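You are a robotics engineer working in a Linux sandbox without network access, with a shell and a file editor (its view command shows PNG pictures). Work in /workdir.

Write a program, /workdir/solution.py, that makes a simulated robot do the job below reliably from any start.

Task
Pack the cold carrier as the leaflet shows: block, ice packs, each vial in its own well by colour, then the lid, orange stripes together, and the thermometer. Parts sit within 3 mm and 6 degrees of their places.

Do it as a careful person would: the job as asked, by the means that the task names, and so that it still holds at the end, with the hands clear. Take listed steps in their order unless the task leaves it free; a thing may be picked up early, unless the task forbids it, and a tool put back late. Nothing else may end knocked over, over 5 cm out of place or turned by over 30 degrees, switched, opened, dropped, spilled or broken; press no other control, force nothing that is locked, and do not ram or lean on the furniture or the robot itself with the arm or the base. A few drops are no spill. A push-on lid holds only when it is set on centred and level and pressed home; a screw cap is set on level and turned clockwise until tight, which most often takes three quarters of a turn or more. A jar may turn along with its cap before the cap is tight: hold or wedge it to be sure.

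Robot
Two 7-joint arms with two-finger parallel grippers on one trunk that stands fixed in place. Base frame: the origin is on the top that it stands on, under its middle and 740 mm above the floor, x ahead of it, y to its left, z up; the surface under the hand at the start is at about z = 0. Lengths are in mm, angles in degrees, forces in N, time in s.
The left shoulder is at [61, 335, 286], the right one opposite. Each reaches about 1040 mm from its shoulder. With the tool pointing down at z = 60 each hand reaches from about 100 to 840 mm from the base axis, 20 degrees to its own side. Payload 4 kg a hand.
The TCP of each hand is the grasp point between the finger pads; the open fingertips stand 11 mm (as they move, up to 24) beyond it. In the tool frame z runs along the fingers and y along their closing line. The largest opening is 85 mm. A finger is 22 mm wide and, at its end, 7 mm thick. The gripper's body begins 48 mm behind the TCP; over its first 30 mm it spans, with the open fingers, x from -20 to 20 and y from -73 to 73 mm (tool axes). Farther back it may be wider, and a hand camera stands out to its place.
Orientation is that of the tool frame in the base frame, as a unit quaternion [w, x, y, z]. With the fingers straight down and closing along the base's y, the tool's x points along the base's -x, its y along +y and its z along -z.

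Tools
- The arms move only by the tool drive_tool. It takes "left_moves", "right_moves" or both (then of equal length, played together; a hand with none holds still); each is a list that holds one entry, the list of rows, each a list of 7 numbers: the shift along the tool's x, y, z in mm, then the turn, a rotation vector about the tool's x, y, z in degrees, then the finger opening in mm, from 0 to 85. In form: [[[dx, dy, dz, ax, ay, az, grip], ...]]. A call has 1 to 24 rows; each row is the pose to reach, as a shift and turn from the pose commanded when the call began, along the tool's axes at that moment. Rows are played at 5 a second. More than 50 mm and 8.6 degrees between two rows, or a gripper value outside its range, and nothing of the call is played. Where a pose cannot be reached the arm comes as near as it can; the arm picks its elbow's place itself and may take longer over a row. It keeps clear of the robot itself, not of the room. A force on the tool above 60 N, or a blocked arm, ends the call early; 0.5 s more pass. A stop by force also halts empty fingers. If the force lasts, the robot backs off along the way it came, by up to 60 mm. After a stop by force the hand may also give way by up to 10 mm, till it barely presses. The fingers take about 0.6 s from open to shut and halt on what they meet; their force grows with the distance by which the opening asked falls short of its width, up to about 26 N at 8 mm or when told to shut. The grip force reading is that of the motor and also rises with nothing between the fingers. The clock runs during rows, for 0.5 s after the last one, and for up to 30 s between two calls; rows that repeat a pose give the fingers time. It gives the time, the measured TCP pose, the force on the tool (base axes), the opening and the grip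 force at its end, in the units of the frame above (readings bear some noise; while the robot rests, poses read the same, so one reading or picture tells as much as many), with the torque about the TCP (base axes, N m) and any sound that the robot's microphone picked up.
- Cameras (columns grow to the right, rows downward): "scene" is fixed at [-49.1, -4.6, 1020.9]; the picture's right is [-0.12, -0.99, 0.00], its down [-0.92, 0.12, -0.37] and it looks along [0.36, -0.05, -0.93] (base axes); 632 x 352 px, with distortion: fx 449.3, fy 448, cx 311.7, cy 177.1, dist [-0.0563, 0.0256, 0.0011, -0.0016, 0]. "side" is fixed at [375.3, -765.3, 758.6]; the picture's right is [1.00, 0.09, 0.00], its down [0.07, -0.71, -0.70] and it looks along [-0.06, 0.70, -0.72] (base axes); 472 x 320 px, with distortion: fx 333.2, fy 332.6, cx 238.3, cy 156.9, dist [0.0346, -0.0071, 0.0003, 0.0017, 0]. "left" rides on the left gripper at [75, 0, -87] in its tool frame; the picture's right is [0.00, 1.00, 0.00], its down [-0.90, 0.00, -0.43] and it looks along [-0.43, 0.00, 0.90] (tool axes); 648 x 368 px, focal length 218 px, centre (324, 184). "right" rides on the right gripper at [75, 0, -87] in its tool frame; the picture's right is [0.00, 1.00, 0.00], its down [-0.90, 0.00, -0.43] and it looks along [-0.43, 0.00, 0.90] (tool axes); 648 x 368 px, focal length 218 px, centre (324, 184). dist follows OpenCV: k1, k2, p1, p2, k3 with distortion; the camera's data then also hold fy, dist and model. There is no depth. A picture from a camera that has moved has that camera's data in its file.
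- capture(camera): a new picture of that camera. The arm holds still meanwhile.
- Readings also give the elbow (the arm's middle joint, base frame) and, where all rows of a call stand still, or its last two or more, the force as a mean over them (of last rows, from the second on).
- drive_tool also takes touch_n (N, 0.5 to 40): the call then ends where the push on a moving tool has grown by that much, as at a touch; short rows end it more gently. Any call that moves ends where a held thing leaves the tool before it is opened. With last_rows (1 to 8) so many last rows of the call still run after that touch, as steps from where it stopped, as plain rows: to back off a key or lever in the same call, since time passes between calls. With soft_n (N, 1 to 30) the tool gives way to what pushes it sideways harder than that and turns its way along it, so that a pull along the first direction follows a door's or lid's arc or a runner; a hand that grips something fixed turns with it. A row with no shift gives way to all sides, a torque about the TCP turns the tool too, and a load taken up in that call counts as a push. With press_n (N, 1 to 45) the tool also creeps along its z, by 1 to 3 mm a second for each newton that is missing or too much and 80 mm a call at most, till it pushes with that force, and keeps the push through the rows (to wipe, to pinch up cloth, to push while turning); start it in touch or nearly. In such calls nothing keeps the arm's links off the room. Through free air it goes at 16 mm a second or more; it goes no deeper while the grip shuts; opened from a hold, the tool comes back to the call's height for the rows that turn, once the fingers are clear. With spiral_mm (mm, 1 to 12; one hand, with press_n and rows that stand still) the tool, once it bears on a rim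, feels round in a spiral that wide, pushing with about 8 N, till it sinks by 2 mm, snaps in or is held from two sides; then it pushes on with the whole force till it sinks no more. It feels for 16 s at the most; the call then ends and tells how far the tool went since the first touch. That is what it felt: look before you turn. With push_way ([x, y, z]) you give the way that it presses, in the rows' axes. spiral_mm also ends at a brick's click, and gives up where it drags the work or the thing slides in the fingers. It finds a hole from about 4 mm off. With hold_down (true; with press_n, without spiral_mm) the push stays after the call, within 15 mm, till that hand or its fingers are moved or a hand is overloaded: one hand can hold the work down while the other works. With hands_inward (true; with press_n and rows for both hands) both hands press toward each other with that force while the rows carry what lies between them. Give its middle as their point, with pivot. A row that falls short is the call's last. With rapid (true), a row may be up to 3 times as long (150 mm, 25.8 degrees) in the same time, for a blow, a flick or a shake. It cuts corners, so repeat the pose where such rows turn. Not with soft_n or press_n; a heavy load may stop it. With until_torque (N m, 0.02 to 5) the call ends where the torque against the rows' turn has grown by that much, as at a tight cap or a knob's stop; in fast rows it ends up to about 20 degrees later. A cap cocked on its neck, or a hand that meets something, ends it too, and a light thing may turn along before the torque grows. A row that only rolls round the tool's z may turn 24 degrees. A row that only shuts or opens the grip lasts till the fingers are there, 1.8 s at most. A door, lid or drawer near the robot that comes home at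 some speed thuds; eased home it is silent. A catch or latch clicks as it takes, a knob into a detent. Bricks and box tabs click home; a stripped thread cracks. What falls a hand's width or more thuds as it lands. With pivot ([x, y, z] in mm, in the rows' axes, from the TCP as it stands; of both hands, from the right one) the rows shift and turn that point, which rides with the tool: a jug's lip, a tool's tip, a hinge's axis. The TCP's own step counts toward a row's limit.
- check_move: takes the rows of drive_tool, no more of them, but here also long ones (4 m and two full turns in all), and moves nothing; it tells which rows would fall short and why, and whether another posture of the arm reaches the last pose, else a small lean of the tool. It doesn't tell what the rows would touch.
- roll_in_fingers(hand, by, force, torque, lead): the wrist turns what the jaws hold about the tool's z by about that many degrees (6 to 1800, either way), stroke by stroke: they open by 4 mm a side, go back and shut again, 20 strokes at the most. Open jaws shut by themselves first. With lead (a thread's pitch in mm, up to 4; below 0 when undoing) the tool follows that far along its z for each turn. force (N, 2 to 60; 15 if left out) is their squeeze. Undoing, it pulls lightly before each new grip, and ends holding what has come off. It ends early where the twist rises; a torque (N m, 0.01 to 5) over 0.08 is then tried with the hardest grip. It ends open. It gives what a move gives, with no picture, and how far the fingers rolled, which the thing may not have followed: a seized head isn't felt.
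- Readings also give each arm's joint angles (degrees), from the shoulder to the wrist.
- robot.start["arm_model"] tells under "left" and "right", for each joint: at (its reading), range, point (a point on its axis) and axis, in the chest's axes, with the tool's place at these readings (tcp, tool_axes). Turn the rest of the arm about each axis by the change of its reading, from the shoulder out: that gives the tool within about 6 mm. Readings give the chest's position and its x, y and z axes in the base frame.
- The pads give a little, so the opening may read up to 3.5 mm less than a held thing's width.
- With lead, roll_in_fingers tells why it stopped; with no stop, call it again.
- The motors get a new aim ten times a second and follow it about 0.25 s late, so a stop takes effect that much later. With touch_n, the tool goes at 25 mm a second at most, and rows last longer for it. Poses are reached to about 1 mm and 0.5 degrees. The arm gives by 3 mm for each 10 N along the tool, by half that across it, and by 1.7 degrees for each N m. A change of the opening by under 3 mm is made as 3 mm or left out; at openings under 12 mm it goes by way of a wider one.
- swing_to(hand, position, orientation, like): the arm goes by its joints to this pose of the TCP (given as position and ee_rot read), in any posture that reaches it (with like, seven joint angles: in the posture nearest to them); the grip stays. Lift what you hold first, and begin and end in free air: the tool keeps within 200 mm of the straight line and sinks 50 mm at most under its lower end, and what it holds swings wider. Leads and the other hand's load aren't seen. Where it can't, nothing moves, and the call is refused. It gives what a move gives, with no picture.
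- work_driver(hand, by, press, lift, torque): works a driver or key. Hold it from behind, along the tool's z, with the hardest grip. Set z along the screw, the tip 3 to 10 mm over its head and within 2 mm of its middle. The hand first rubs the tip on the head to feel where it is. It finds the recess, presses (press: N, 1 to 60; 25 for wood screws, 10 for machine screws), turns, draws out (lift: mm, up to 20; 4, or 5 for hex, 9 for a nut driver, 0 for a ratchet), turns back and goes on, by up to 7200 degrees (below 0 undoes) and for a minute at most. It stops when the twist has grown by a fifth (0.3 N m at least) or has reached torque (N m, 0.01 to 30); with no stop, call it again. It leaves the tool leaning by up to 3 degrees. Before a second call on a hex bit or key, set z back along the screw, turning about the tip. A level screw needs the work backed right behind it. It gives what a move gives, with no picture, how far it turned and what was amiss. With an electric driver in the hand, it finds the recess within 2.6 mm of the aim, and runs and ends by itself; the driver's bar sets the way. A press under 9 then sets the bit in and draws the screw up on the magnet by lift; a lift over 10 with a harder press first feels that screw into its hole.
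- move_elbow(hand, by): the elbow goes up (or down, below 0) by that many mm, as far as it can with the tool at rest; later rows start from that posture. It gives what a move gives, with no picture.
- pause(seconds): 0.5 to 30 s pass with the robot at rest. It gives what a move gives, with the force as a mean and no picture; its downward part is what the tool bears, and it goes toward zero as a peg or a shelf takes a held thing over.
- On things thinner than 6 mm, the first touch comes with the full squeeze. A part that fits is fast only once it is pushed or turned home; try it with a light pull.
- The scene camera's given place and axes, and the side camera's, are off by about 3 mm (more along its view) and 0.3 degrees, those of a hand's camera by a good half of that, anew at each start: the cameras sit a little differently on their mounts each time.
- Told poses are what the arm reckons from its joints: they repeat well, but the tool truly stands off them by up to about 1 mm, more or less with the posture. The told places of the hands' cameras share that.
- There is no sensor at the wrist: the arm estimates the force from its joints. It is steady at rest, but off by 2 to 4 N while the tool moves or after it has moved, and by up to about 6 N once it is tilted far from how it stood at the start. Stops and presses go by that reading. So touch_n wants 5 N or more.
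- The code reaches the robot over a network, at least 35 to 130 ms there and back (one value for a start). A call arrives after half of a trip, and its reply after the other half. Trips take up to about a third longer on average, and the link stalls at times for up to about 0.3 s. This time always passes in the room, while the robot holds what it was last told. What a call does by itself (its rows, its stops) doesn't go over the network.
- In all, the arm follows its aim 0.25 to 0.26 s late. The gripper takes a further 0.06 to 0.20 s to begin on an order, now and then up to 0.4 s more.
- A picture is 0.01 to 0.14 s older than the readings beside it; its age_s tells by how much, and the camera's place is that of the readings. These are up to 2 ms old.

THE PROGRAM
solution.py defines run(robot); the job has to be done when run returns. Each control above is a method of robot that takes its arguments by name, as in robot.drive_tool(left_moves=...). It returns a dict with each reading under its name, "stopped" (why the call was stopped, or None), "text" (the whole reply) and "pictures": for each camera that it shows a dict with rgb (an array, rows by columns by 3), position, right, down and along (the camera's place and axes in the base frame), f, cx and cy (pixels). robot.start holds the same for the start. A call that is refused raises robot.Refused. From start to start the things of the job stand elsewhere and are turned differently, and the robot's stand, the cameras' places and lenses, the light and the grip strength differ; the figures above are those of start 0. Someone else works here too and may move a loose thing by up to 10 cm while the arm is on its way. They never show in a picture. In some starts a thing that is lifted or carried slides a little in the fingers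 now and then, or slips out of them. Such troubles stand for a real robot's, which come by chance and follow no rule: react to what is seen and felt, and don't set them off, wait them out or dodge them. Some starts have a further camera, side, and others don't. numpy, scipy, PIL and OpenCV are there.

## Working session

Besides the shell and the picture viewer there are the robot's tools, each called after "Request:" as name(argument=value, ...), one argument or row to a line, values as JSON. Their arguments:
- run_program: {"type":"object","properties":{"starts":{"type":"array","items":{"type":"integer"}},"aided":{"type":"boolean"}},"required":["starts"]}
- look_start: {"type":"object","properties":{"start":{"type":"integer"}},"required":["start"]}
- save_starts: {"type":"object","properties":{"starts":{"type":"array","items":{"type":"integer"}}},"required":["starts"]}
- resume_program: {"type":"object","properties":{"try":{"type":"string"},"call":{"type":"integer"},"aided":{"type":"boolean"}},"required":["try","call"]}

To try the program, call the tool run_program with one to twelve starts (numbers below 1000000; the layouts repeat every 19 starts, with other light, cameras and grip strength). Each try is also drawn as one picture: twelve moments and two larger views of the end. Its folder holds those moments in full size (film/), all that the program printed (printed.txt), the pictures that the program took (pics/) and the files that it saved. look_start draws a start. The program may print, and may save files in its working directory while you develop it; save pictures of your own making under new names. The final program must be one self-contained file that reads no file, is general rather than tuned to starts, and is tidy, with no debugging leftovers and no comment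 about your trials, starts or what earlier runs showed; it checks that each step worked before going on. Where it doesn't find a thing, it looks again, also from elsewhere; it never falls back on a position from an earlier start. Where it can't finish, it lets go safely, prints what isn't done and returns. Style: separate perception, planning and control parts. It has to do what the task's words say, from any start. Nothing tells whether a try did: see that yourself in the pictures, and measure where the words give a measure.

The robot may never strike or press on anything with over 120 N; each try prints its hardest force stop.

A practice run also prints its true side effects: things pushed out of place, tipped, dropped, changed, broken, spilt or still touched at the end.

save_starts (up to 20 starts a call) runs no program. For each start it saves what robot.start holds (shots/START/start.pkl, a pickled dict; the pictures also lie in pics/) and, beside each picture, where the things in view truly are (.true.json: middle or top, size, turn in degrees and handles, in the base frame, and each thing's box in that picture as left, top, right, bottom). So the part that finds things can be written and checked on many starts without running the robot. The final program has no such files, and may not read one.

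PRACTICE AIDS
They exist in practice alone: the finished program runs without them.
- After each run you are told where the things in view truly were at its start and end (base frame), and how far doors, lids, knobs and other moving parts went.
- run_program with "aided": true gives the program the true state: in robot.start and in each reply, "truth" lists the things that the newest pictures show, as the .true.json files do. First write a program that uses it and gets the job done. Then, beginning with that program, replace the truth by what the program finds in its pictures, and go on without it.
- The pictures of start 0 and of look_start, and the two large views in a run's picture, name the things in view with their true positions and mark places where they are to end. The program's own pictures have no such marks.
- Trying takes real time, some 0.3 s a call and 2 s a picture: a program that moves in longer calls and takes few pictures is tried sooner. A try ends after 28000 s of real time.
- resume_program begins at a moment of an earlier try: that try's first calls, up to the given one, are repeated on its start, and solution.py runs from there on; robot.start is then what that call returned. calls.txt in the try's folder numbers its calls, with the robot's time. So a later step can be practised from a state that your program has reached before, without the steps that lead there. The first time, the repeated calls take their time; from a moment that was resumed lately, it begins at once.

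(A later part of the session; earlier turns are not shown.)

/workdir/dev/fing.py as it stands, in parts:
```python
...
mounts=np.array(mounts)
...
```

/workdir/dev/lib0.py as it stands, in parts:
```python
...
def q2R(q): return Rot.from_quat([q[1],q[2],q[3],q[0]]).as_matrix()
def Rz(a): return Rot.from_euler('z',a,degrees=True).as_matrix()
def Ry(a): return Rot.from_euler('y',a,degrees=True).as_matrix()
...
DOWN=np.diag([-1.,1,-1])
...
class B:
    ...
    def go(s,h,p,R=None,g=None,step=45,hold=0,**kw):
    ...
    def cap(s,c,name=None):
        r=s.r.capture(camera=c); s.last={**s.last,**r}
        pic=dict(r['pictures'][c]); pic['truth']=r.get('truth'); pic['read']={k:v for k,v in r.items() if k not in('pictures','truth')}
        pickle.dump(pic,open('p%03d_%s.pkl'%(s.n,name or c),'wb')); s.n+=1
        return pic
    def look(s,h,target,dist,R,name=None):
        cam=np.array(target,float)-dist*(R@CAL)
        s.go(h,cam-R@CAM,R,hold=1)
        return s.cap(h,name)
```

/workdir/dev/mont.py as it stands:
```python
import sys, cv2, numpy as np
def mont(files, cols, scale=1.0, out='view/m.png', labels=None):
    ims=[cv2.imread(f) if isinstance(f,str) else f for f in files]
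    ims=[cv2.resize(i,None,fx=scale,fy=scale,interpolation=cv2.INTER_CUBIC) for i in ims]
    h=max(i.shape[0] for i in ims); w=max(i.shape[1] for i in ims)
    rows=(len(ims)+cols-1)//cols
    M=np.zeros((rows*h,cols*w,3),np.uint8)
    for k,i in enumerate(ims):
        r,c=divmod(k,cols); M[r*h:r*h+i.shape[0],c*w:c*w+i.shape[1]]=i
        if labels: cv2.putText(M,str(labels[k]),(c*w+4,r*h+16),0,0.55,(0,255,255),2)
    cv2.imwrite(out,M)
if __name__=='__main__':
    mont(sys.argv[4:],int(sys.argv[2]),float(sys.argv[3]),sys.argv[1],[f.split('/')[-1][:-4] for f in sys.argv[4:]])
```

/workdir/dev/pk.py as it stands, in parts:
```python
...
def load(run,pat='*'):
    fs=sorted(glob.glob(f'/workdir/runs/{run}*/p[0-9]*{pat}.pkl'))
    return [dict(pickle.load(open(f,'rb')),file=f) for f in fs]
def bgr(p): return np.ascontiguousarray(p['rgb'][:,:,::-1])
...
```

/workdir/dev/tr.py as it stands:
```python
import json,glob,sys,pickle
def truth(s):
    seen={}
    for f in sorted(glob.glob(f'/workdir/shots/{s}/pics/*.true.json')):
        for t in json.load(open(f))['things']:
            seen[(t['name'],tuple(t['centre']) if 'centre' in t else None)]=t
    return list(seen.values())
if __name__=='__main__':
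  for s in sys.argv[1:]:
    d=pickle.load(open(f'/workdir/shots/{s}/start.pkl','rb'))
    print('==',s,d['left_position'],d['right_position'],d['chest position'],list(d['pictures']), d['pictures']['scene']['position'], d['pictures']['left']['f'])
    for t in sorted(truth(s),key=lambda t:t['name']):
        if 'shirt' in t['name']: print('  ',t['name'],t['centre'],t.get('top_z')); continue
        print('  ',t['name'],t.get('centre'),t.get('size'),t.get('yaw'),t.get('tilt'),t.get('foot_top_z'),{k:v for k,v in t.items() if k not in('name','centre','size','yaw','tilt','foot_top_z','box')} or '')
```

View /workdir/view/a.png

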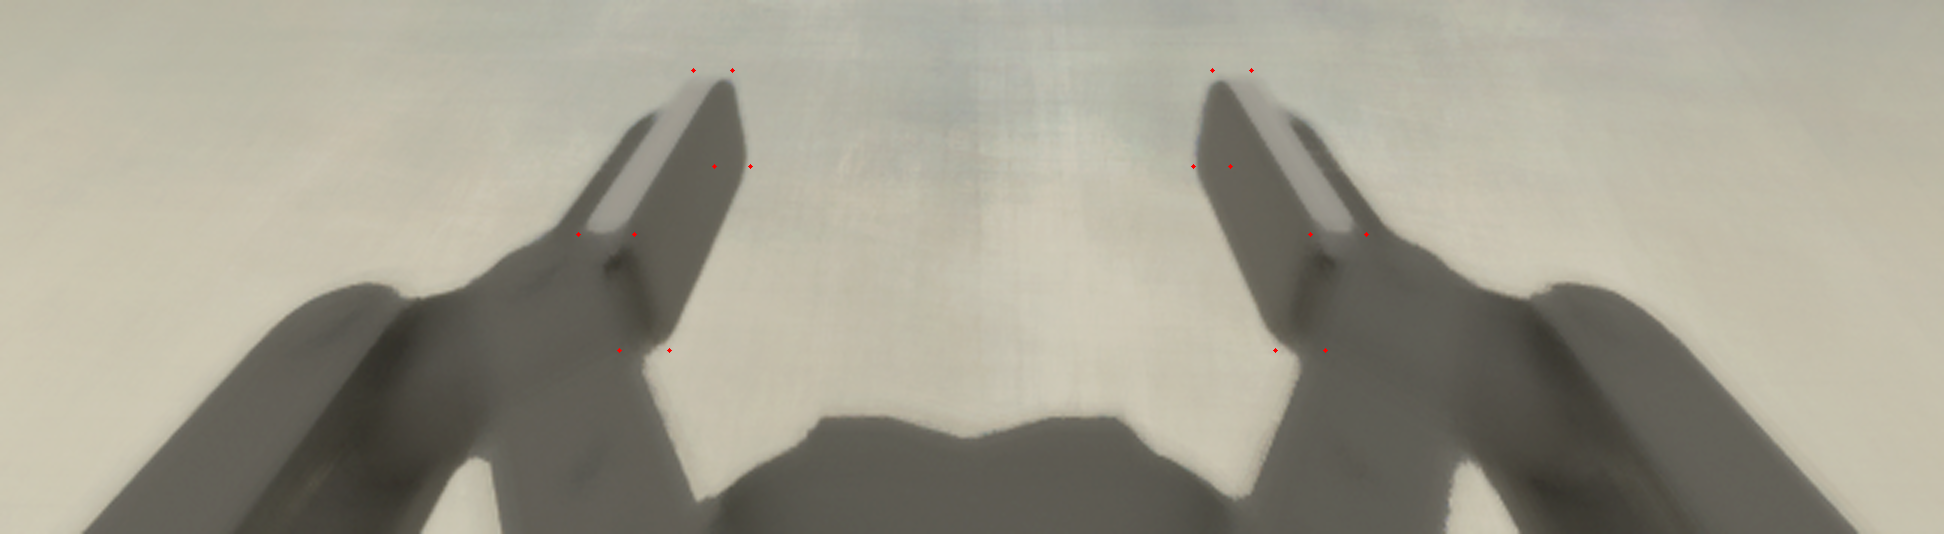

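View /workdir/view/b.png

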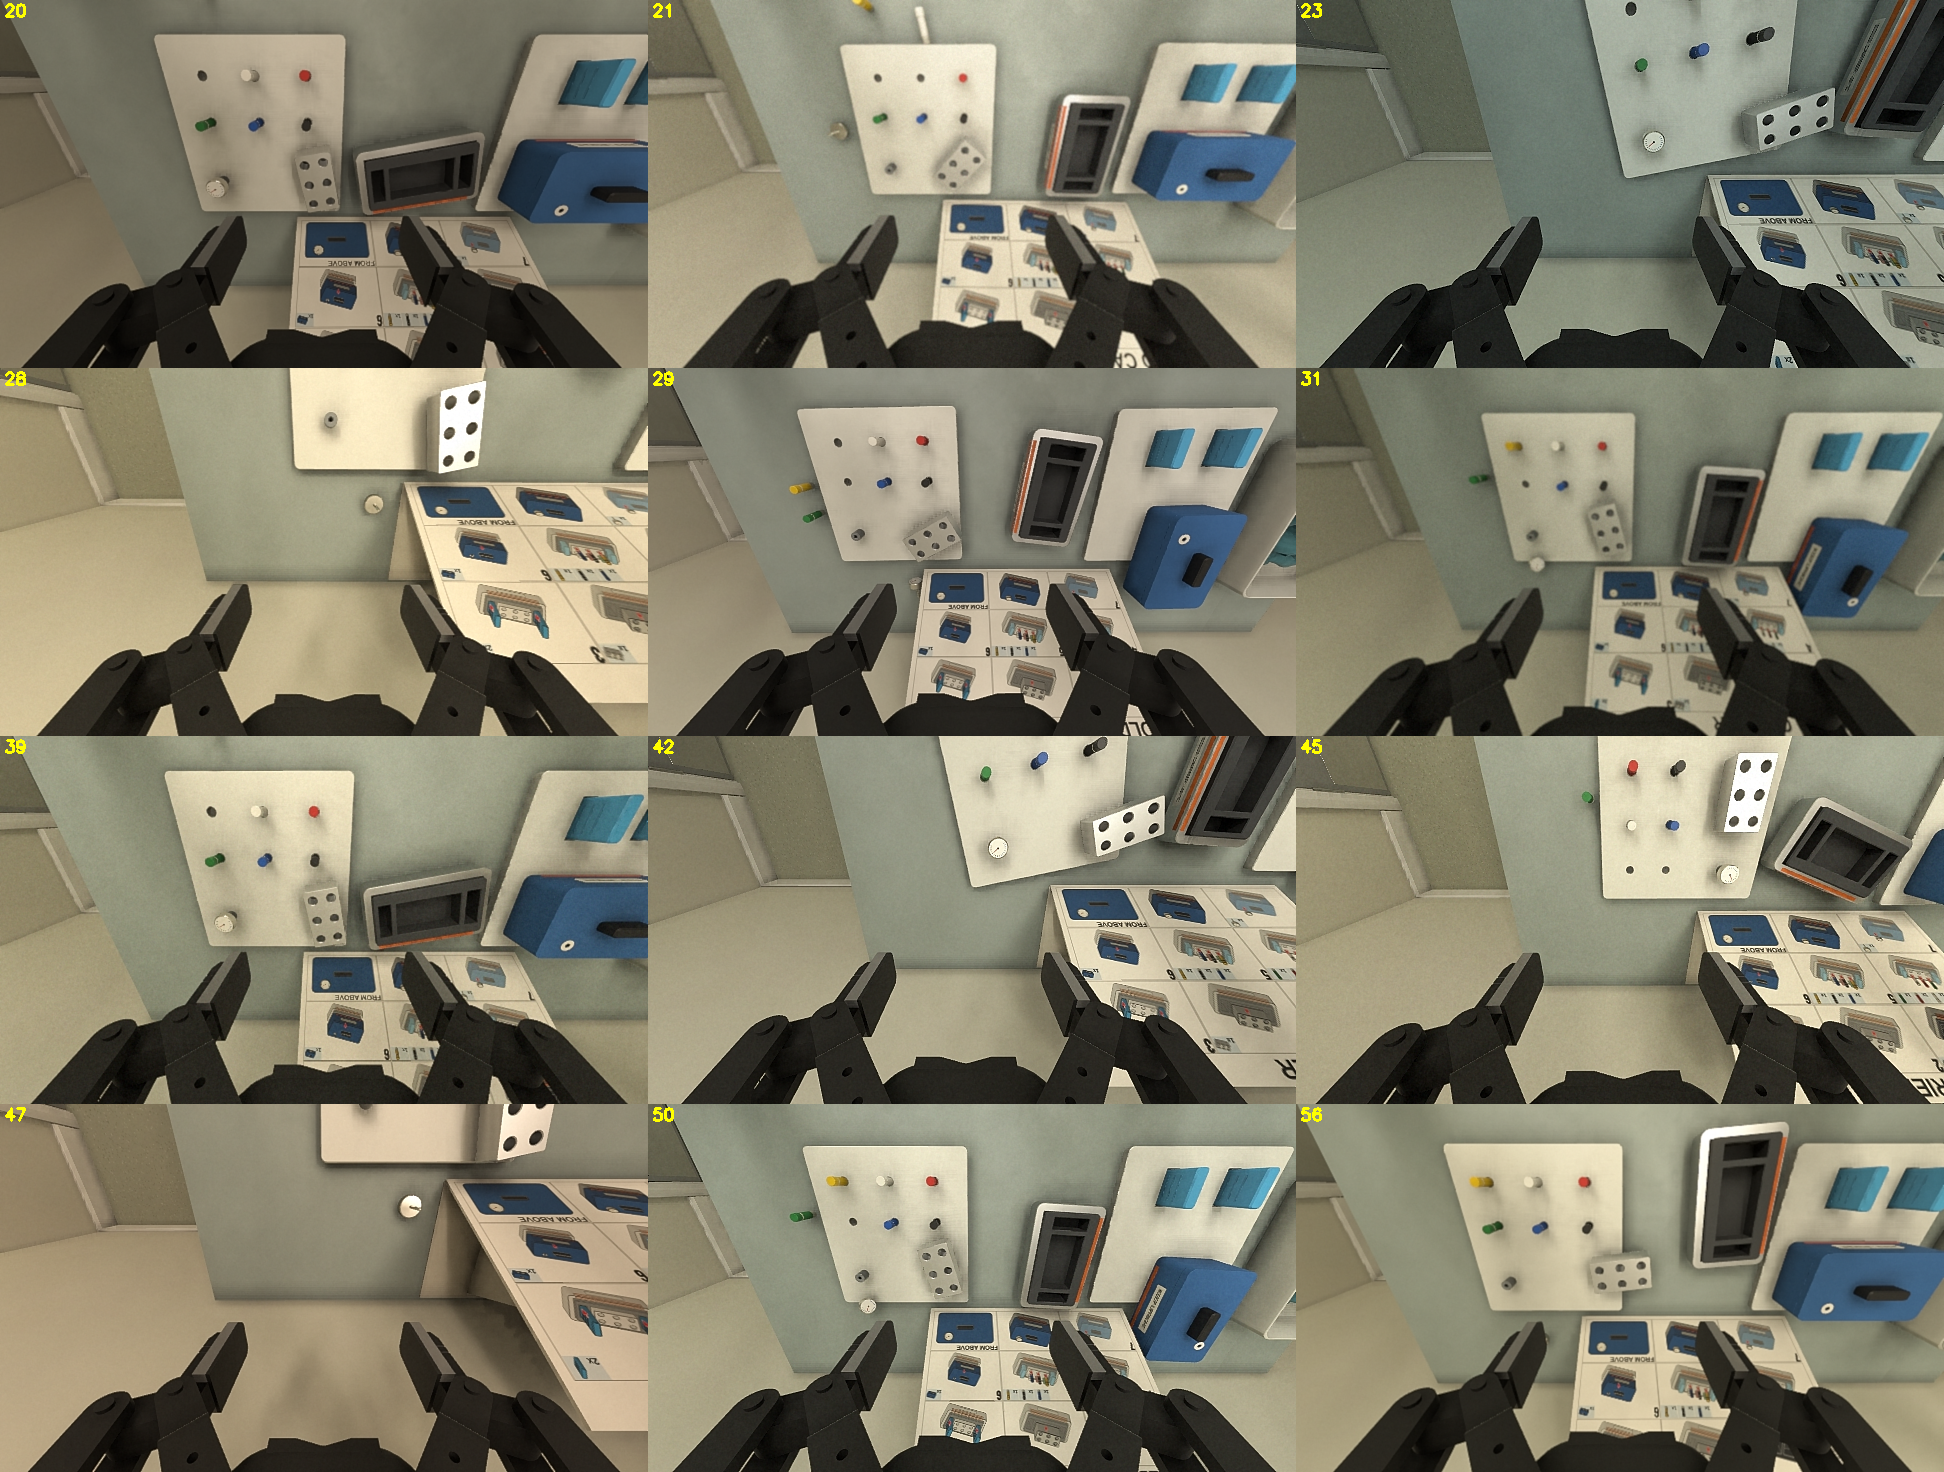

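```bash
cd /workdir
cat > dev/fcal.py <<'E'
import sys; sys.path.insert(0,'/workdir/dev')
from fing import *
from scipy.optimize import least_squares
from scipy.ndimage import map_coordinates, gaussian_filter1d
al=np.array([-0.4304,0,0.9027]); al/=np.linalg.norm(al); ri=np.array([0,1.,0]); dn=np.cross(al,ri); AX=np.array([ri,dn,al]); C0=np.array([75.1,0,-87.1])
from scipy.spatial.transform import Rotation as Rot
def pr(P,e):
    Q=(P-C0-e[:3])@AX.T@Rot.from_rotvec(np.radians(e[3:6])).as_matrix(); return Q[:,:2]/Q[:,2:]*218.3+[323.5,183.5]
def seg(a,b,n,f0=.12,f1=.88):
    a=np.array(a,float);b=np.array(b,float); t=np.linspace(f0,f1,n)[:,None]; return a+(b-a)*t, np.tile((b-a)/np.linalg.norm(b-a),(n,1))
def model(d):
    hx,yi,yo,zt,zr,hx2=d; P=[];T=[];S=[];I=[]
    for s in(1,-1):
        L=[(seg([hx,s*yi,zt],[-hx2,s*yi,zt],10,.2,.85),1),(seg([-hx2,s*yi,zt],[-hx2,s*yi,zr],16),1),(seg([hx,s*yi,zt],[hx,s*yi,zr],16),-1),(seg([hx,s*yo,zt],[hx,s*yo,zr],10,.4,.9),1),(seg([hx,s*yi,zr],[hx,s*yo,zr],4,.3,.7),-1),(seg([hx,s*yo,zt],[hx,s*yi,zt],4,.3,.7),1)]
        for k,((p,t),pol) in enumerate(L): P.append(p);T.append(t);S+= [pol*s]*len(p); I+=[k]*len(p)
    return np.vstack(P),np.vstack(T),np.array(S),np.array(I)
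def meas(g,uv,n,reach):
    s=np.arange(-reach-1,reach+1.01,.25); t=np.c_[n[:,1],-n[:,0]]
    pro=0
    for a in(-1,0,1):
        q=uv[:,None]+s[None,:,None]*n[:,None]+a*t[:,None]; pro=pro+map_coordinates(g,[q[...,1],q[...,0]],order=1)/3
    d=gaussian_filter1d(pro,2.4,axis=1,order=1,mode='nearest')*4
    k=np.argmax(d[:,4:-4],1)+4; i=np.arange(len(k)); a,b,c=d[i,k-1],d[i,k],d[i,k+1]
    off=s[k]+.25*np.clip(.5*(a-c)/np.minimum(a-2*b+c,-1e-9),-1,1)
    return off,b,(pro[i,np.minimum(k+10,len(s)-1)]-pro[i,np.maximum(k-10,0)])
def one(p,d,gam,sig=(1.2,.1)):
    g=(p['rgb'].astype(float)/255)**gam@[.3,.59,.11]; e=np.zeros(7); P,T,S,I=model(d)
    for reach in(7,4,2.5,2):
        uv=pr(P,e); t=pr(P+T*.1,e)-uv; t/=np.linalg.norm(t,axis=1)[:,None]; n=np.c_[-t[:,1],t[:,0]]*S[:,None]
        off,st,_=meas(g,uv,n,reach); q=uv+off[:,None]*n; w=np.clip(st/np.percentile(st,60),0,1)**.5*(st>0.1*np.percentile(st,60))
        w=np.nan_to_num(w)
        f=lambda e:np.r_[w*(((q-pr(P,e))*n).sum(1)-e[6])/.15,e[:3]/sig[0],e[3:6]/sig[1],e[6]/.3]
        e=least_squares(f,e,loss='soft_l1').x
    return e,q,n,w,((q-pr(P,e))*n).sum(1)-e[6],I
if __name__=='__main__':
  for gam in(1,2.2):
    d=np.array([10.8,43,49.5,8.7,-27.5,10.8])
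    for it in range(4):
        R=[one(p,d,gam) for p in pics]; E=np.array([r[0] for r in R]); m=np.r_[E.mean(0)[:6],0]
        f=lambda d:np.concatenate([w*(((q-pr(model(d)[0],e-m))*n).sum(1)-e[6]) for e,q,n,w,_,_ in R])/.15
        d=least_squares(f,d,loss='soft_l1').x
        res=np.array([r[4] for r in R]); I=R[0][5]
        print(gam,d.round(2),E.mean(0).round(2),E.std(0).round(2),[round(float(np.median(res[:,I==k])),2) for k in range(6)],[round(float(np.median(abs(res[:,I==k]))),2) for k in range(6)])
    print(E[:2].round(2)); print(np.corrcoef(E[:,:3].T,mounts[:,:3].T)[:3,3:].round(2))
E
python3 dev/fcal.py
```

```text
1 [ 11.89  42.89  49.5    9.4  -27.57   9.61] [-0.83  0.14 -0.01 -0.12 -0.01  0.02  1.33] [1.25 0.82 1.78 0.21 0.09 0.13 0.1 ] [0.84, 0.02, 0.01, -0.15, -0.17, -3.41] [0.84, 0.09, 0.12, 0.15, 0.17, 3.41]
1 [ 11.86  42.9   49.54   9.64 -27.6    9.58] [ 0.21  0.14  0.16 -0.17 -0.01  0.01  1.38] [1.22 0.84 1.79 0.17 0.09 0.1  0.1 ] [0.23, -0.03, 0.01, -0.04, -0.11, -3.66] [0.23, 0.09, 0.13, 0.07, 0.11, 3.66]
1 [ 11.82  42.92  49.58   9.65 -27.59   9.58] [ 0.01  0.13  0.02 -0.01 -0.    0.01  1.4 ] [1.22 0.84 1.78 0.14 0.1  0.11 0.1 ] [0.09, -0.02, 0.01, -0.01, -0.03, -3.64] [0.11, 0.1, 0.11, 0.08, 0.06, 3.64]
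1 [ 11.79  42.92  49.62   9.62 -27.57   9.56] [-0.02  0.13 -0.01  0.01 -0.01  0.01  1.43] [1.22 0.84 1.78 0.14 0.1  0.11 0.1 ] [0.08, -0.03, 0.02, -0.01, -0.02, -3.67] [0.1, 0.11, 0.11, 0.09, 0.06, 3.67]
[[-0.88 -0.67  1.19 -0.06 -0.05 -0.04  1.52]
 [ 0.53  0.9  -0.73  0.03 -0.02  0.04  1.44]]
[[-0.03  0.03 -0.06]
 [ 0.01  0.13  0.21]
 [ 0.08 -0.2   0.03]]
2.2 [ 11.85  42.89  49.52   9.27 -27.54   9.64] [-0.85  0.14 -0.06 -0.09 -0.01  0.01  1.49] [1.25 0.83 1.78 0.22 0.08 0.14 0.03] [0.76, 0.02, 0.01, -0.18, -0.17, -3.48] [0.76, 0.09, 0.11, 0.18, 0.17, 3.48]
2.2 [ 11.85  42.87  49.55   9.49 -27.62   9.54] [ 0.21  0.15  0.17 -0.17 -0.02  0.01  1.55] [1.22 0.85 1.8  0.2  0.09 0.11 0.03] [0.32, -0.04, 0.03, -0.05, -0.14, -3.82] [0.32, 0.09, 0.13, 0.07, 0.15, 3.82]
2.2 [ 11.84  42.86  49.59   9.44 -27.63   9.47] [-0.    0.14  0.03 -0.01 -0.01  0.01  1.59] [1.21 0.85 1.79 0.15 0.09 0.11 0.04] [0.13, -0.04, 0.03, -0.02, -0.05, -3.86] [0.15, 0.11, 0.11, 0.09, 0.07, 3.86]
2.2 [ 11.83  42.85  49.62   9.34 -27.64   9.4 ] [-0.04  0.14 -0.01  0.03 -0.01  0.01  1.63] [1.21 0.86 1.78 0.15 0.09 0.11 0.04] [0.12, -0.04, 0.03, -0.02, -0.03, -3.9] [0.14, 0.12, 0.11, 0.09, 0.06, 3.9]
[[-0.86 -0.72  1.2  -0.08 -0.04 -0.07  1.65]
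 [ 0.52  0.93 -0.7   0.03 -0.04  0.04  1.64]]
[[-0.02  0.01 -0.06]
 [ 0.01  0.14  0.24]
 [ 0.08 -0.2   0.04]]
```

```bash
cd /workdir; cat > dev/fcal2.py <<'E'
from fcal import *
for gam in(1,):
    d=np.array([11,43,49.5,8.0,-27.5,11])
    for it in range(5):
        R=[one(p,d,gam) for p in pics]; E=np.array([r[0] for r in R]); m=E.mean(0)
        f=lambda d:np.concatenate([w*(((q-pr(model(d)[0],e-m))*n).sum(1)-(e-m)[6]) for e,q,n,w,_,_ in R])/.15
        d=least_squares(f,d,loss='soft_l1').x
        res=np.array([r[4] for r in R]); I=R[0][5]
        print(gam,d.round(2),E.mean(0).round(2),E.std(0).round(2),[round(float(np.median(res[:,I==k])),2) for k in range(6)],[round(float(np.median(abs(res[:,I==k]))),2) for k in range(6)])
    print(E[:2].round(2)); print(np.median(res,0).round(2))
    print(np.array([one(p,d,1)[0] for p in load('003')[:18]]).round(2))
p=pics[1]; e=R[1][0]; im=cv2.resize(((bgr(p)[200:320,380:480]/255.)**.5*255).astype('u1'),None,fx=8,fy=8,interpolation=cv2.INTER_CUBIC)
for u in pr(model(d)[0],e): cv2.circle(im,(int((u[0]+.5-380)*8),int((u[1]+.5-200)*8)),2,(0,0,255),-1)
cv2.imwrite('/workdir/view/a.png',im)
E
cd dev; python3 fcal2.py
```

```text
1 [ 12.64  43.07  48.22  10.95 -27.61  11.4 ] [-0.48  0.13  0.1  -0.29 -0.    0.02  1.2 ] [1.31 0.82 1.77 0.33 0.08 0.17 0.1 ] [1.1, -0.15, 0.05, 0.07, -0.12, -2.78] [1.1, 0.16, 0.13, 0.08, 0.12, 2.78]
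1 [ 12.58  43.14  48.27  12.   -27.61  11.53] [ 0.49  0.11  0.19 -0.38  0.    0.    0.04] [1.22 0.71 1.78 0.16 0.12 0.12 0.1 ] [0.42, -0.02, -0.01, -0.06, -0.47, -0.18] [0.43, 0.06, 0.09, 0.08, 0.47, 1.42]
1 [ 12.51  43.18  48.32  12.12 -27.55  11.63] [-0.    0.11  0.02 -0.    0.    0.01  0.01] [1.22 0.72 1.75 0.11 0.12 0.11 0.1 ] [0.04, -0.01, 0.01, -0.0, -0.03, -0.08] [0.1, 0.06, 0.05, 0.05, 0.05, 1.43]
1 [ 12.44  43.23  48.38  12.23 -27.49  11.73] [-0.02  0.11 -0.    0.01  0.    0.01  0.01] [1.22 0.72 1.76 0.11 0.12 0.11 0.1 ] [0.04, -0.01, 0.01, -0.0, -0.02, -0.09] [0.09, 0.06, 0.05, 0.05, 0.05, 1.43]
1 [ 12.37  43.28  48.43  12.34 -27.42  11.82] [-0.02  0.11 -0.    0.01  0.    0.01  0.01] [1.22 0.72 1.76 0.11 0.12 0.11 0.1 ] [0.04, -0.01, 0.01, -0.0, -0.02, -0.09] [0.09, 0.06, 0.05, 0.05, 0.05, 1.43]
[[-0.92 -0.56  1.16 -0.03 -0.1  -0.02  0.07]
 [ 0.44  0.88 -0.77  0.09 -0.01  0.04  0.04]]
[-0.45  0.02  0.07  0.06  0.06  0.06  0.06  0.06  0.07 -0.06 -0.03 -0.01
 -0.02 -0.   -0.03 -0.02 -0.01 -0.01  0.01  0.    0.01  0.    0.01  0.01
  0.02  0.03 -2.17 -0.27 -0.01 -0.01 -0.01  0.01  0.01  0.01  0.01  0.02
  0.03  0.02  0.03  0.03  0.04  0.05  0.22 -0.04 -0.04 -0.02 -0.01 -0.01
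  0.03 -0.02  0.    0.01  0.    0.   -0.02 -0.01 -0.18  0.01 -0.22 -0.29
 -0.42  0.04  0.09  0.08  0.07  0.06  0.07  0.08  0.05 -0.07 -0.03 -0.
 -0.02 -0.01 -0.   -0.03 -0.03 -0.03 -0.02 -0.   -0.01 -0.   -0.01  0.
  0.01 -0.01 -2.16 -0.27 -0.   -0.   -0.01  0.01  0.    0.01  0.01  0.02
  0.01  0.03  0.03  0.04  0.03  0.04  0.13 -0.03 -0.03 -0.01 -0.02 -0.01
  0.02  0.    0.01  0.02 -0.02 -0.03 -0.04 -0.04  0.01 -0.46  0.24  0.38]
[[ 0.52  0.79 -0.7   0.03  0.03  0.01  0.03]
 [ 0.53  0.83 -0.68  0.02 -0.    0.02  0.04]
 [ 0.48  0.86 -0.74  0.07 -0.01  0.03  0.05]
 [ 0.31  0.91 -0.75  0.16 -0.02  0.05  0.06]
 [ 0.52  0.85 -0.7   0.03  0.    0.03  0.06]
 [ 0.34  0.83 -0.78  0.17  0.    0.01  0.07]
 [ 0.57  0.75 -0.67 -0.02  0.05  0.02  0.04]
 [ 0.58  0.8  -0.69 -0.01  0.02  0.02  0.03]
 [ 0.52  0.78 -0.73  0.03  0.02  0.01  0.04]
 [ 0.46  0.91 -0.76  0.08 -0.02  0.04  0.05]
 [ 0.43  0.86 -0.77  0.1  -0.01  0.02  0.06]
 [ 0.43  0.77 -0.75  0.1   0.05  0.02  0.06]
 [ 0.5   0.97 -0.73  0.05 -0.04  0.06  0.04]
 [ 0.45  0.61 -0.75  0.08  0.1  -0.03  0.05]
 [ 0.47  0.85 -0.78  0.09  0.01  0.04  0.05]
 [ 0.47  0.87 -0.74  0.08  0.    0.04  0.07]
 [ 0.45  0.84 -0.78  0.1   0.    0.03  0.06]
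 [ 0.51  1.01 -0.71  0.04 -0.06  0.07  0.04]]
```

View /workdir/view/a.png

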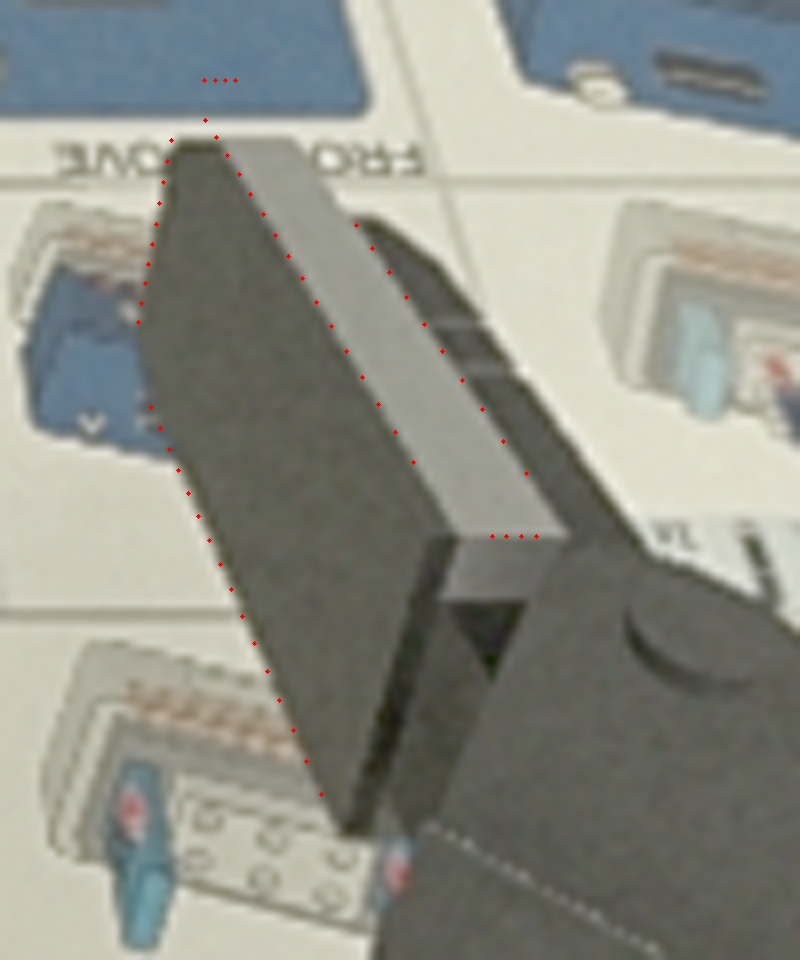

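```bash
cd /workdir; sed -i "s/pic\['read'\]={k:v for k,v in r.items() if k not in('pictures','truth')}/pic['read']={k:v for k,v in s.last.items() if k not in('pictures','truth','text')}; pic['hand']=c/" dev/lib0.py
cat dev/lib0.py > solution.py; cat >> solution.py <<'E'
def run(robot):
    b=B(robot)
    b.go('left',[400,330,330],DOWN)
    b.go('right',[400,-63,200],DOWN)
    for yaw in (0,-60,-120,-180,-240):
        b.go('right',[400,-63,140],Rz(yaw)@DOWN,hold=1); b.cap('right','base')
    b.go('right',[400,-63,140],Rz(-120)@DOWN)
    b.go('right',[400,-63,140],Rz(-20)@DOWN)
    b.look('right',[408,-63,50],170,Ry(25)@DOWN,'base')
    b.go('right',[400,-63,200],DOWN)
    for yaw in (0,-90,-180):
        b.go('right',[450,-204,130],Rz(yaw)@DOWN,hold=1); b.cap('right','block')
    for yaw in (-180,-90,0):
        b.go('right',[462,-383,85],Rz(yaw)@DOWN,hold=1); b.cap('right','thermo')
    b.go('right',[462,-383,150],DOWN)
    b.go('right',[337,-446,150],DOWN)
    for yaw in (0,-70):
        b.go('right',[337,-446,85],Rz(yaw)@DOWN,hold=1); b.cap('right','green')
    b.go('right',[380,-420,200],DOWN)
    for g in (60,40,20,0):
        b.go('right',[380,-420,200],DOWN,g=g,hold=3); b.cap('right','grip%d'%g)
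    print('small steps')
    for d in ([0.5,0,0],[1,0,0],[1,0.5,0],[0,0,0],[0,0,-0.5],[-2,2,0],[-2,2,0],[0,0,0]):
        b.go('right',np.array([380,-420,200])+d,DOWN)
    r=robot.pause(seconds=1); print(r['right_position'],r['right_ft_force'])
    print('touch')
    for g in (0,40,85):
        b.go('right',[430,-320,60],DOWN,g=g,hold=2)
        r=b.go('right',[430,-320,15],DOWN,step=3,touch_n=6); print(r['text'] if g==0 else '')
        r=robot.pause(seconds=.5); print(r['right_position'],r['right_ft_force'])
    b.go('right',[430,-320,250],DOWN)
    b.go('right',[300,-100,300],Ry(30)@DOWN,hold=1); b.cap('right','pole')
    b.go('right',[300,0,200],Ry(45)@DOWN,hold=1); b.cap('right','pole')
    b.go('right',[400,-320,250],DOWN)
    for yaw in (0,90,180):
        b.go('left',[447,208,170],Rz(yaw)@DOWN,hold=1); b.cap('left','lid')
    for yaw in (180,90,0):
        b.go('left',[307,158,130],Rz(yaw)@DOWN,hold=1); b.cap('left','ice')
    b.go('left',[380,330,330],DOWN)
    b.cap('side')
E
```

```text
(no output)
```

Request:
run_program(
  starts=[0],
)

```text
start 0: the program ran to its end; ended at 108 s after 82 calls; force stops 0; side effects: none; picture: runs/006_start0/film.png
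truly, at the start (base frame, mm): cold carrier base middle [408.0, -63.0, 26.0], turned 1.0 degrees; cold block middle [458.0, -204.0, 37.0], turned 87.0 degrees; cold carrier lid middle [447.0, 208.0, 63.0], turned -90.0 degrees; frozen vial middle [362.0, -233.0, 29.0], turned -90.0 degrees; frozen vial middle [362.0, -308.0, 29.0], turned -90.0 degrees; frozen vial middle [337.0, -446.0, 25.0], turned 2.0 degrees; frozen vial middle [297.0, -233.0, 29.0], turned -90.0 degrees; frozen vial middle [240.0, -323.0, 25.0], turned 106.0 degrees; frozen vial middle [251.0, -446.0, 25.0], turned -2.0 degrees; ice pack middle [307.0, 258.0, 37.0], turned -90.0 degrees; ice pack middle [307.0, 158.0, 37.0], turned -90.0 degrees; dial thermometer middle [462.0, -383.0, 28.0], turned -90.0 degrees; vial board middle [387.0, -308.0, 19.0], turned -90.0 degrees; ice pack board middle [387.0, 208.0, 8.0], turned -90.0 degrees; cold carrier leaflet middle [644.0, -50.0, 133.0], turned -90.0 degrees; teal t-shirt middle [404.0, 480.0, 49.0], its own corners (two of the hem, then the upper outer ends) [[413.0, 387.0, 10.0], [385.0, 490.0, 7.0], [534.0, 399.0, 17.0], [344.0, 412.0, 6.0]], the middle of its top edge [436.0, 589.0, 10.0], 12% lying open
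truly, at the end (base frame, mm): cold carrier base middle [408.0, -63.0, 26.0], turned 1.0 degrees; cold block middle [458.0, -204.0, 37.0], turned 87.0 degrees; cold carrier lid middle [447.0, 208.0, 63.0], turned -90.0 degrees; frozen vial middle [362.0, -233.0, 29.0], turned -90.0 degrees; frozen vial middle [362.0, -308.0, 29.0], turned -90.0 degrees; frozen vial middle [337.0, -446.0, 25.0], turned 2.0 degrees; frozen vial middle [297.0, -233.0, 29.0], turned -90.0 degrees; frozen vial middle [240.0, -323.0, 25.0], turned 106.0 degrees; frozen vial middle [251.0, -446.0, 25.0], turned -2.0 degrees; ice pack middle [307.0, 258.0, 37.0], turned -90.0 degrees; ice pack middle [307.0, 158.0, 37.0], turned -90.0 degrees; dial thermometer middle [462.0, -383.0, 28.0], turned -90.0 degrees; vial board middle [387.0, -308.0, 19.0], turned -90.0 degrees; teal t-shirt middle [404.0, 480.0, 49.0], its own corners (two of the hem, then the upper outer ends) [[413.0, 387.0, 10.0], [385.0, 490.0, 7.0], [534.0, 399.0, 17.0], [344.0, 412.0, 6.0]], the middle of its top edge [436.0, 589.0, 10.0], 12% lying open; ice pack board middle [387.0, 208.0, 8.0], turned -90.0 degrees; laundry basket middle [427.0, 488.0, 43.0], turned 0.0 degrees
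0.09, -0.17, 0.17]
right_gripper_width: 0.0
right_grasp_force: 15.8
right_joint angles: [-37.6, 52.9, -60.8, 119.2, 64.3, 50.8, 117.5]
right_elbow: [318.2, -539.0, 543.9]
right joints allow a turn about the tool's z of: [360.0, -60.0]
chest position: [-0.1, 0.2, 285.9]
chest axes: [[1.0, 0.0, 0.0], [0.0, 1.0, 0.0], [0.0, 0.0, 1.0]]
stopped in row 9 (right hand): the force on the tool changed by as much as was asked; the commanded pose now lies on the row's line, as far along as the tool got
[430.3, -320.4, 40.0] [-0.3, -0.3, 1.0]
go right [ 430 -320   60] -> [ 429.3 -319.7   60.2] rot err 0.28 None F [0.8, -0.5, 1.0] w 40.1 0.1 t 72.0
go right [ 430 -320   15] -> [ 430.3 -319.4   38.7] rot err 0.26 stopped in row 10 (right hand): the force on the tool changed by as much as was asked; the commanded pose now lies on the row's line, as far along as the tool got F [-0.2, -1.4, 2.9] w 40.1 0.1 t 74.5

[430.3, -319.5, 38.7] [-0.1, -1.2, 2.6]
go right [ 430 -320   60] -> [ 429.4 -320.5   59.8] rot err 0.51 None F [-0.7, -1.8, 1.2] w 85.1 0.1 t 76.7
go right [ 430 -320   15] -> [ 430.2 -320.2   26.8] rot err 0.38 stopped in row 13 (right hand): the force on the tool changed by as much as was asked; the commanded pose now lies on the row's line, as far along as the tool got F [-0.6, -2.3, 1.8] w 85.1 0.2 t 80.0

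[430.3, -320.1, 26.9] [-0.8, -2.1, 1.5]
go right [ 430 -320  250] -> [ 429.7 -319.7  249.8] rot err 0.26 None F [-0.7, 0.0, 1.7] w 85.1 0.0 t 82.6
go right [ 300 -100  300] -> [ 300.1 -100.   300.3] rot err 0.23 None F [0.5, -2.3, 2.7] w 85.1 0.0 t 84.6
go right [300   0 200] -> [300.2   0.7 200. ] rot err 0.16 None F [2.1, -1.7, 1.0] w 85.1 0.0 t 86.4
go right [ 400 -320  250] -> [ 400.4 -320.9  248.8] rot err 0.60 None F [-1.6, -0.4, 0.3] w 85.1 0.1 t 88.8
go left [447 208 170] -> [446.6 207.5 169.6] rot err 0.11 None F [-0.6, -0.7, -0.8] w 85.1 0.1 t 90.6
go left [447 208 170] -> [447.6 208.2 170.5] rot err 0.16 None F [-0.5, -1.5, -0.7] w 85.1 0.0 t 93.8
go left [447 208 170] -> [446.8 208.4 170.2] rot err 0.38 None F [0.7, -2.2, -1.2] w 85.1 0.1 t 97.1
go left [307 158 130] -> [307.2 158.  128.9] rot err 0.56 None F [0.2, -1.6, -0.4] w 85.1 0.0 t 98.7
go left [307 158 130] -> [307.4 157.5 130. ] rot err 0.44 None F [1.6, -1.9, -1.1] w 85.1 0.0 t 102.0
go left [307 158 130] -> [306.6 158.3 130.4] rot err 0.23 None F [-0.3, -0.8, 0.9] w 85.1 0.0 t 105.3
go left [380 330 330] -> [379.4 330.9 330. ] rot err 0.28 None F [0.3, -3.3, -1.5] w 85.1 0.0 t 107.6
```

```bash
cd /workdir; grep -A 14 "small steps" runs/006_start0/printed.txt | cut -c1-150; python3 -c "
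import sys; sys.path.insert(0,'dev')
from pk import *
from lib0 import q2R
P=load('006')
for p in P[:-1]:
    h=p['hand']; r=p['read']; R=q2R(r[h+'_ee_rot'])
    print(p['file'][-14:],(R.T@(p['position']-r[h+'_position'])).round(2),(R.T@p['along']).round(4),(R.T@p['right']).round(4),r[h+'_gripper_width'],r[h+'_joint angles'])
mont([bgr(P[i]) for i in (9,12,13,14,15,16,17,18,19,21,24,26)],3,1,'view/a.png')
"
```

```text
small steps
go right [ 380.5 -420.   200. ] -> [ 380.9 -420.2  200.3] rot err 0.28 None F [-1.7, -1.9, 2.3] w 0.0 20.0 t 58.5
go right [ 381 -420  200] -> [ 381.  -419.7  200.2] rot err 0.41 None F [-1.6, -1.8, 1.0] w 0.0 19.9 t 59.3
go right [ 381.  -419.5  200. ] -> [ 380.7 -420.3  200. ] rot err 0.20 None F [-0.1, -2.2, 0.7] w 0.0 19.4 t 60.1
go right [ 380 -420  200] -> [ 379.9 -419.2  199.5] rot err 0.16 None F [-0.6, -2.2, 0.5] w 0.0 19.9 t 60.9
go right [ 380.  -420.   199.5] -> [ 380.1 -420.5  199.4] rot err 0.11 None F [-1.0, -1.0, 1.6] w 0.0 19.7 t 61.7
go right [ 378 -418  200] -> [ 377.9 -417.6  200.3] rot err 0.49 None F [-0.4, -2.0, 1.0] w 0.0 19.6 t 62.5
go right [ 378 -418  200] -> [ 378.  -417.8  200.4] rot err 0.49 None F [-1.1, -2.3, 1.0] w 0.0 19.8 t 63.2
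go right [ 380 -420  200] -> [ 380.4 -420.5  199.9] rot err 0.47 None F [-1.1, -1.1, 1.4] w 0.0 20.1 t 64.0
[380.3, -420.5, 199.8] [-1.1, -1.0, 1.4]
touch
go right [ 430 -320   60] -> [ 429.8 -320.4   59.2] rot err 0.28 None F [-1.5, -1.3, 2.2] w 0.0 19.6 t 67.4
go right [ 430 -320   15] -> [ 430.4 -320.3   40. ] rot err 0.20 stopped in row 9 (right hand): the force on the tool changed by as much as was asked;
time_s: 69.7
left_position: [399.9, 329.7, 330.0]
/p000_base.pkl [ 75.1    0.25 -87.3 ] [-4.305e-01  7.000e-04  9.027e-01] [ 9.e-04  1.e+00 -4.e-04] 85.1 [-1.1, 46.0, -65.7, 102.0, 46.7, 64.3, 99.3]
/p001_base.pkl [ 75.19   0.1  -87.5 ] [-0.4292 -0.001   0.9032] [-1.4e-03  1.0e+00  4.0e-04] 85.1 [5.7, 38.0, -50.2, 102.4, 34.6, 56.3, 50.2]
/p002_base.pkl [ 7.504e+01  1.000e-02 -8.763e+01] [-4.312e-01 -4.000e-04  9.024e-01] [1.e-04 1.e+00 5.e-04] 85.1 [14.4, 32.7, -34.5, 102.7, 22.8, 51.8, 1.1]
/p003_base.pkl [ 7.508e+01 -5.000e-02 -8.765e+01] [-0.4311 -0.0013  0.9023] [1.0e-04 1.0e+00 1.6e-03] 85.1 [24.7, 29.5, -19.1, 103.2, 12.4, 49.2, -49.8]
/p004_base.pkl [ 7.476e+01  2.000e-02 -8.772e+01] [-0.4306 -0.0012  0.9025] [-3.0e-04  1.0e+00  1.3e-03] 85.1 [36.4, 28.1, -2.3, 103.4, 1.8, 48.7, -99.6]
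/p005_base.pkl [ 75.72   0.1  -87.08] [-0.4309  0.0015  0.9023] [-2.0e-04  1.0e+00 -1.8e-03] 85.1 [-0.1, 65.5, -65.1, 74.2, 36.2, 86.8, 119.1]
p006_block.pkl [ 75.15   0.28 -87.5 ] [-4.305e-01 -8.000e-04  9.026e-01] [0.e+00 1.e+00 8.e-04] 85.1 [-24.0, 47.1, -68.9, 107.0, 49.8, 63.2, 115.4]
p007_block.pkl [ 74.98  -0.23 -87.53] [-4.300e-01 -3.000e-04  9.029e-01] [1.1e-03 1.0e+00 8.0e-04] 85.1 [-13.1, 34.8, -46.1, 107.5, 32.4, 51.5, 41.2]
p008_block.pkl [ 74.75   0.3  -87.7 ] [-4.297e-01 -2.000e-04  9.029e-01] [-5.e-04  1.e+00  1.e-04] 85.1 [1.8, 28.7, -22.1, 107.8, 14.2, 46.2, -31.5]
009_thermo.pkl [ 74.95  -0.18 -87.6 ] [-4.307e-01 -9.000e-04  9.025e-01] [-6.e-04  1.e+00  7.e-04] 85.1 [-22.5, 32.9, -20.4, 111.6, 17.6, 38.2, -8.8]
010_thermo.pkl [ 75.28  -0.15 -87.21] [-4.301e-01 -3.000e-04  9.027e-01] [-8.e-04  1.e+00  0.e+00] 85.1 [-37.6, 39.8, -44.7, 111.1, 39.4, 45.4, 60.8]
011_thermo.pkl [ 75.23   0.17 -87.45] [-4.290e-01  8.000e-04  9.033e-01] [-1.e-04  1.e+00 -9.e-04] 85.1 [-47.5, 51.0, -65.4, 110.7, 56.3, 58.3, 135.2]
p012_green.pkl [ 7.523e+01  3.000e-02 -8.755e+01] [-4.298e-01 -2.000e-04  9.029e-01] [4.e-04 1.e+00 5.e-04] 85.1 [-70.0, 45.4, -71.0, 129.3, 59.1, 51.6, 139.4]
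p013_green.pkl [ 74.94  -0.14 -87.6 ] [-0.4291 -0.      0.9032] [4.e-04 1.e+00 4.e-04] 85.1 [-62.8, 34.4, -54.9, 129.6, 47.2, 39.0, 83.3]
014_grip60.pkl [ 7.528e+01  2.000e-02 -8.765e+01] [-4.304e-01  4.000e-04  9.027e-01] [ 6.e-04  1.e+00 -1.e-04] 60.0 [-71.7, 39.7, -87.6, 114.5, 43.2, 69.6, 146.9]
015_grip40.pkl [ 75.38  -0.28 -87.55] [-0.4296  0.0013  0.903 ] [ 6.0e-04  1.0e+00 -1.2e-03] 40.1 [-71.4, 39.9, -87.3, 114.2, 42.9, 70.1, 147.0]
016_grip20.pkl [ 75.48  -0.12 -87.65] [-0.4302  0.0018  0.9027] [-3.0e-04  1.0e+00 -2.2e-03] 19.9 [-71.7, 40.3, -87.6, 114.0, 42.9, 70.3, 147.8]
p017_grip0.pkl [ 75.28   0.32 -87.25] [-0.4294  0.0012  0.903 ] [ 7.0e-04  1.0e+00 -1.1e-03] 0.0 [-71.5, 39.8, -87.4, 114.3, 42.9, 70.2, 147.0]
/p018_pole.pkl [ 75.26  -0.12 -87.48] [-0.4301  0.0013  0.9028] [ 9.e-04  1.e+00 -1.e-03] 85.1 [-9.5, 41.7, -74.0, 85.6, 13.0, 95.7, 114.9]
/p019_pole.pkl [ 75.28  -0.25 -87.08] [-0.4305  0.0016  0.9026] [ 7.0e-04  1.0e+00 -1.4e-03] 85.1 [7.3, 61.9, -64.9, 75.2, 13.1, 92.4, 112.6]
0/p020_lid.pkl [ 75.57   0.   -86.95] [-4.308e-01  8.000e-04  9.024e-01] [-5.0e-04  1.0e+00 -1.1e-03] 85.1 [-9.3, 27.4, -37.5, 105.2, 20.2, 54.3, 142.9]
0/p021_lid.pkl [ 75.25   0.7  -87.11] [-4.299e-01 -9.000e-04  9.028e-01] [-1.5e-03  1.0e+00  2.0e-04] 85.1 [6.1, 23.3, -15.3, 105.6, 7.7, 52.0, 65.1]
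0/p022_lid.pkl [ 7.443e+01  7.000e-02 -8.655e+01] [-0.43   -0.0017  0.9029] [-0.      1.      0.0018] 85.1 [21.2, 22.2, 5.6, 106.4, -3.1, 51.5, -14.0]
0/p023_ice.pkl [ 74.6    0.16 -86.61] [-4.316e-01  6.000e-04  9.021e-01] [ 9.e-04  1.e+00 -1.e-04] 85.1 [37.1, 15.5, 2.6, 128.0, -0.5, 36.2, -34.0]
0/p024_ice.pkl [ 75.6    0.58 -86.8 ] [-0.4309  0.0019  0.9023] [ 2.0e-04  1.0e+00 -2.1e-03] 85.1 [20.1, 16.8, -17.5, 126.9, 8.0, 37.5, 46.2]
0/p025_ice.pkl [ 75.55  -0.5  -86.6 ] [-4.308e-01  4.000e-04  9.025e-01] [-2.e-04  1.e+00 -5.e-04] 85.1 [1.2, 21.0, -41.8, 126.5, 21.7, 39.8, 121.9]
```

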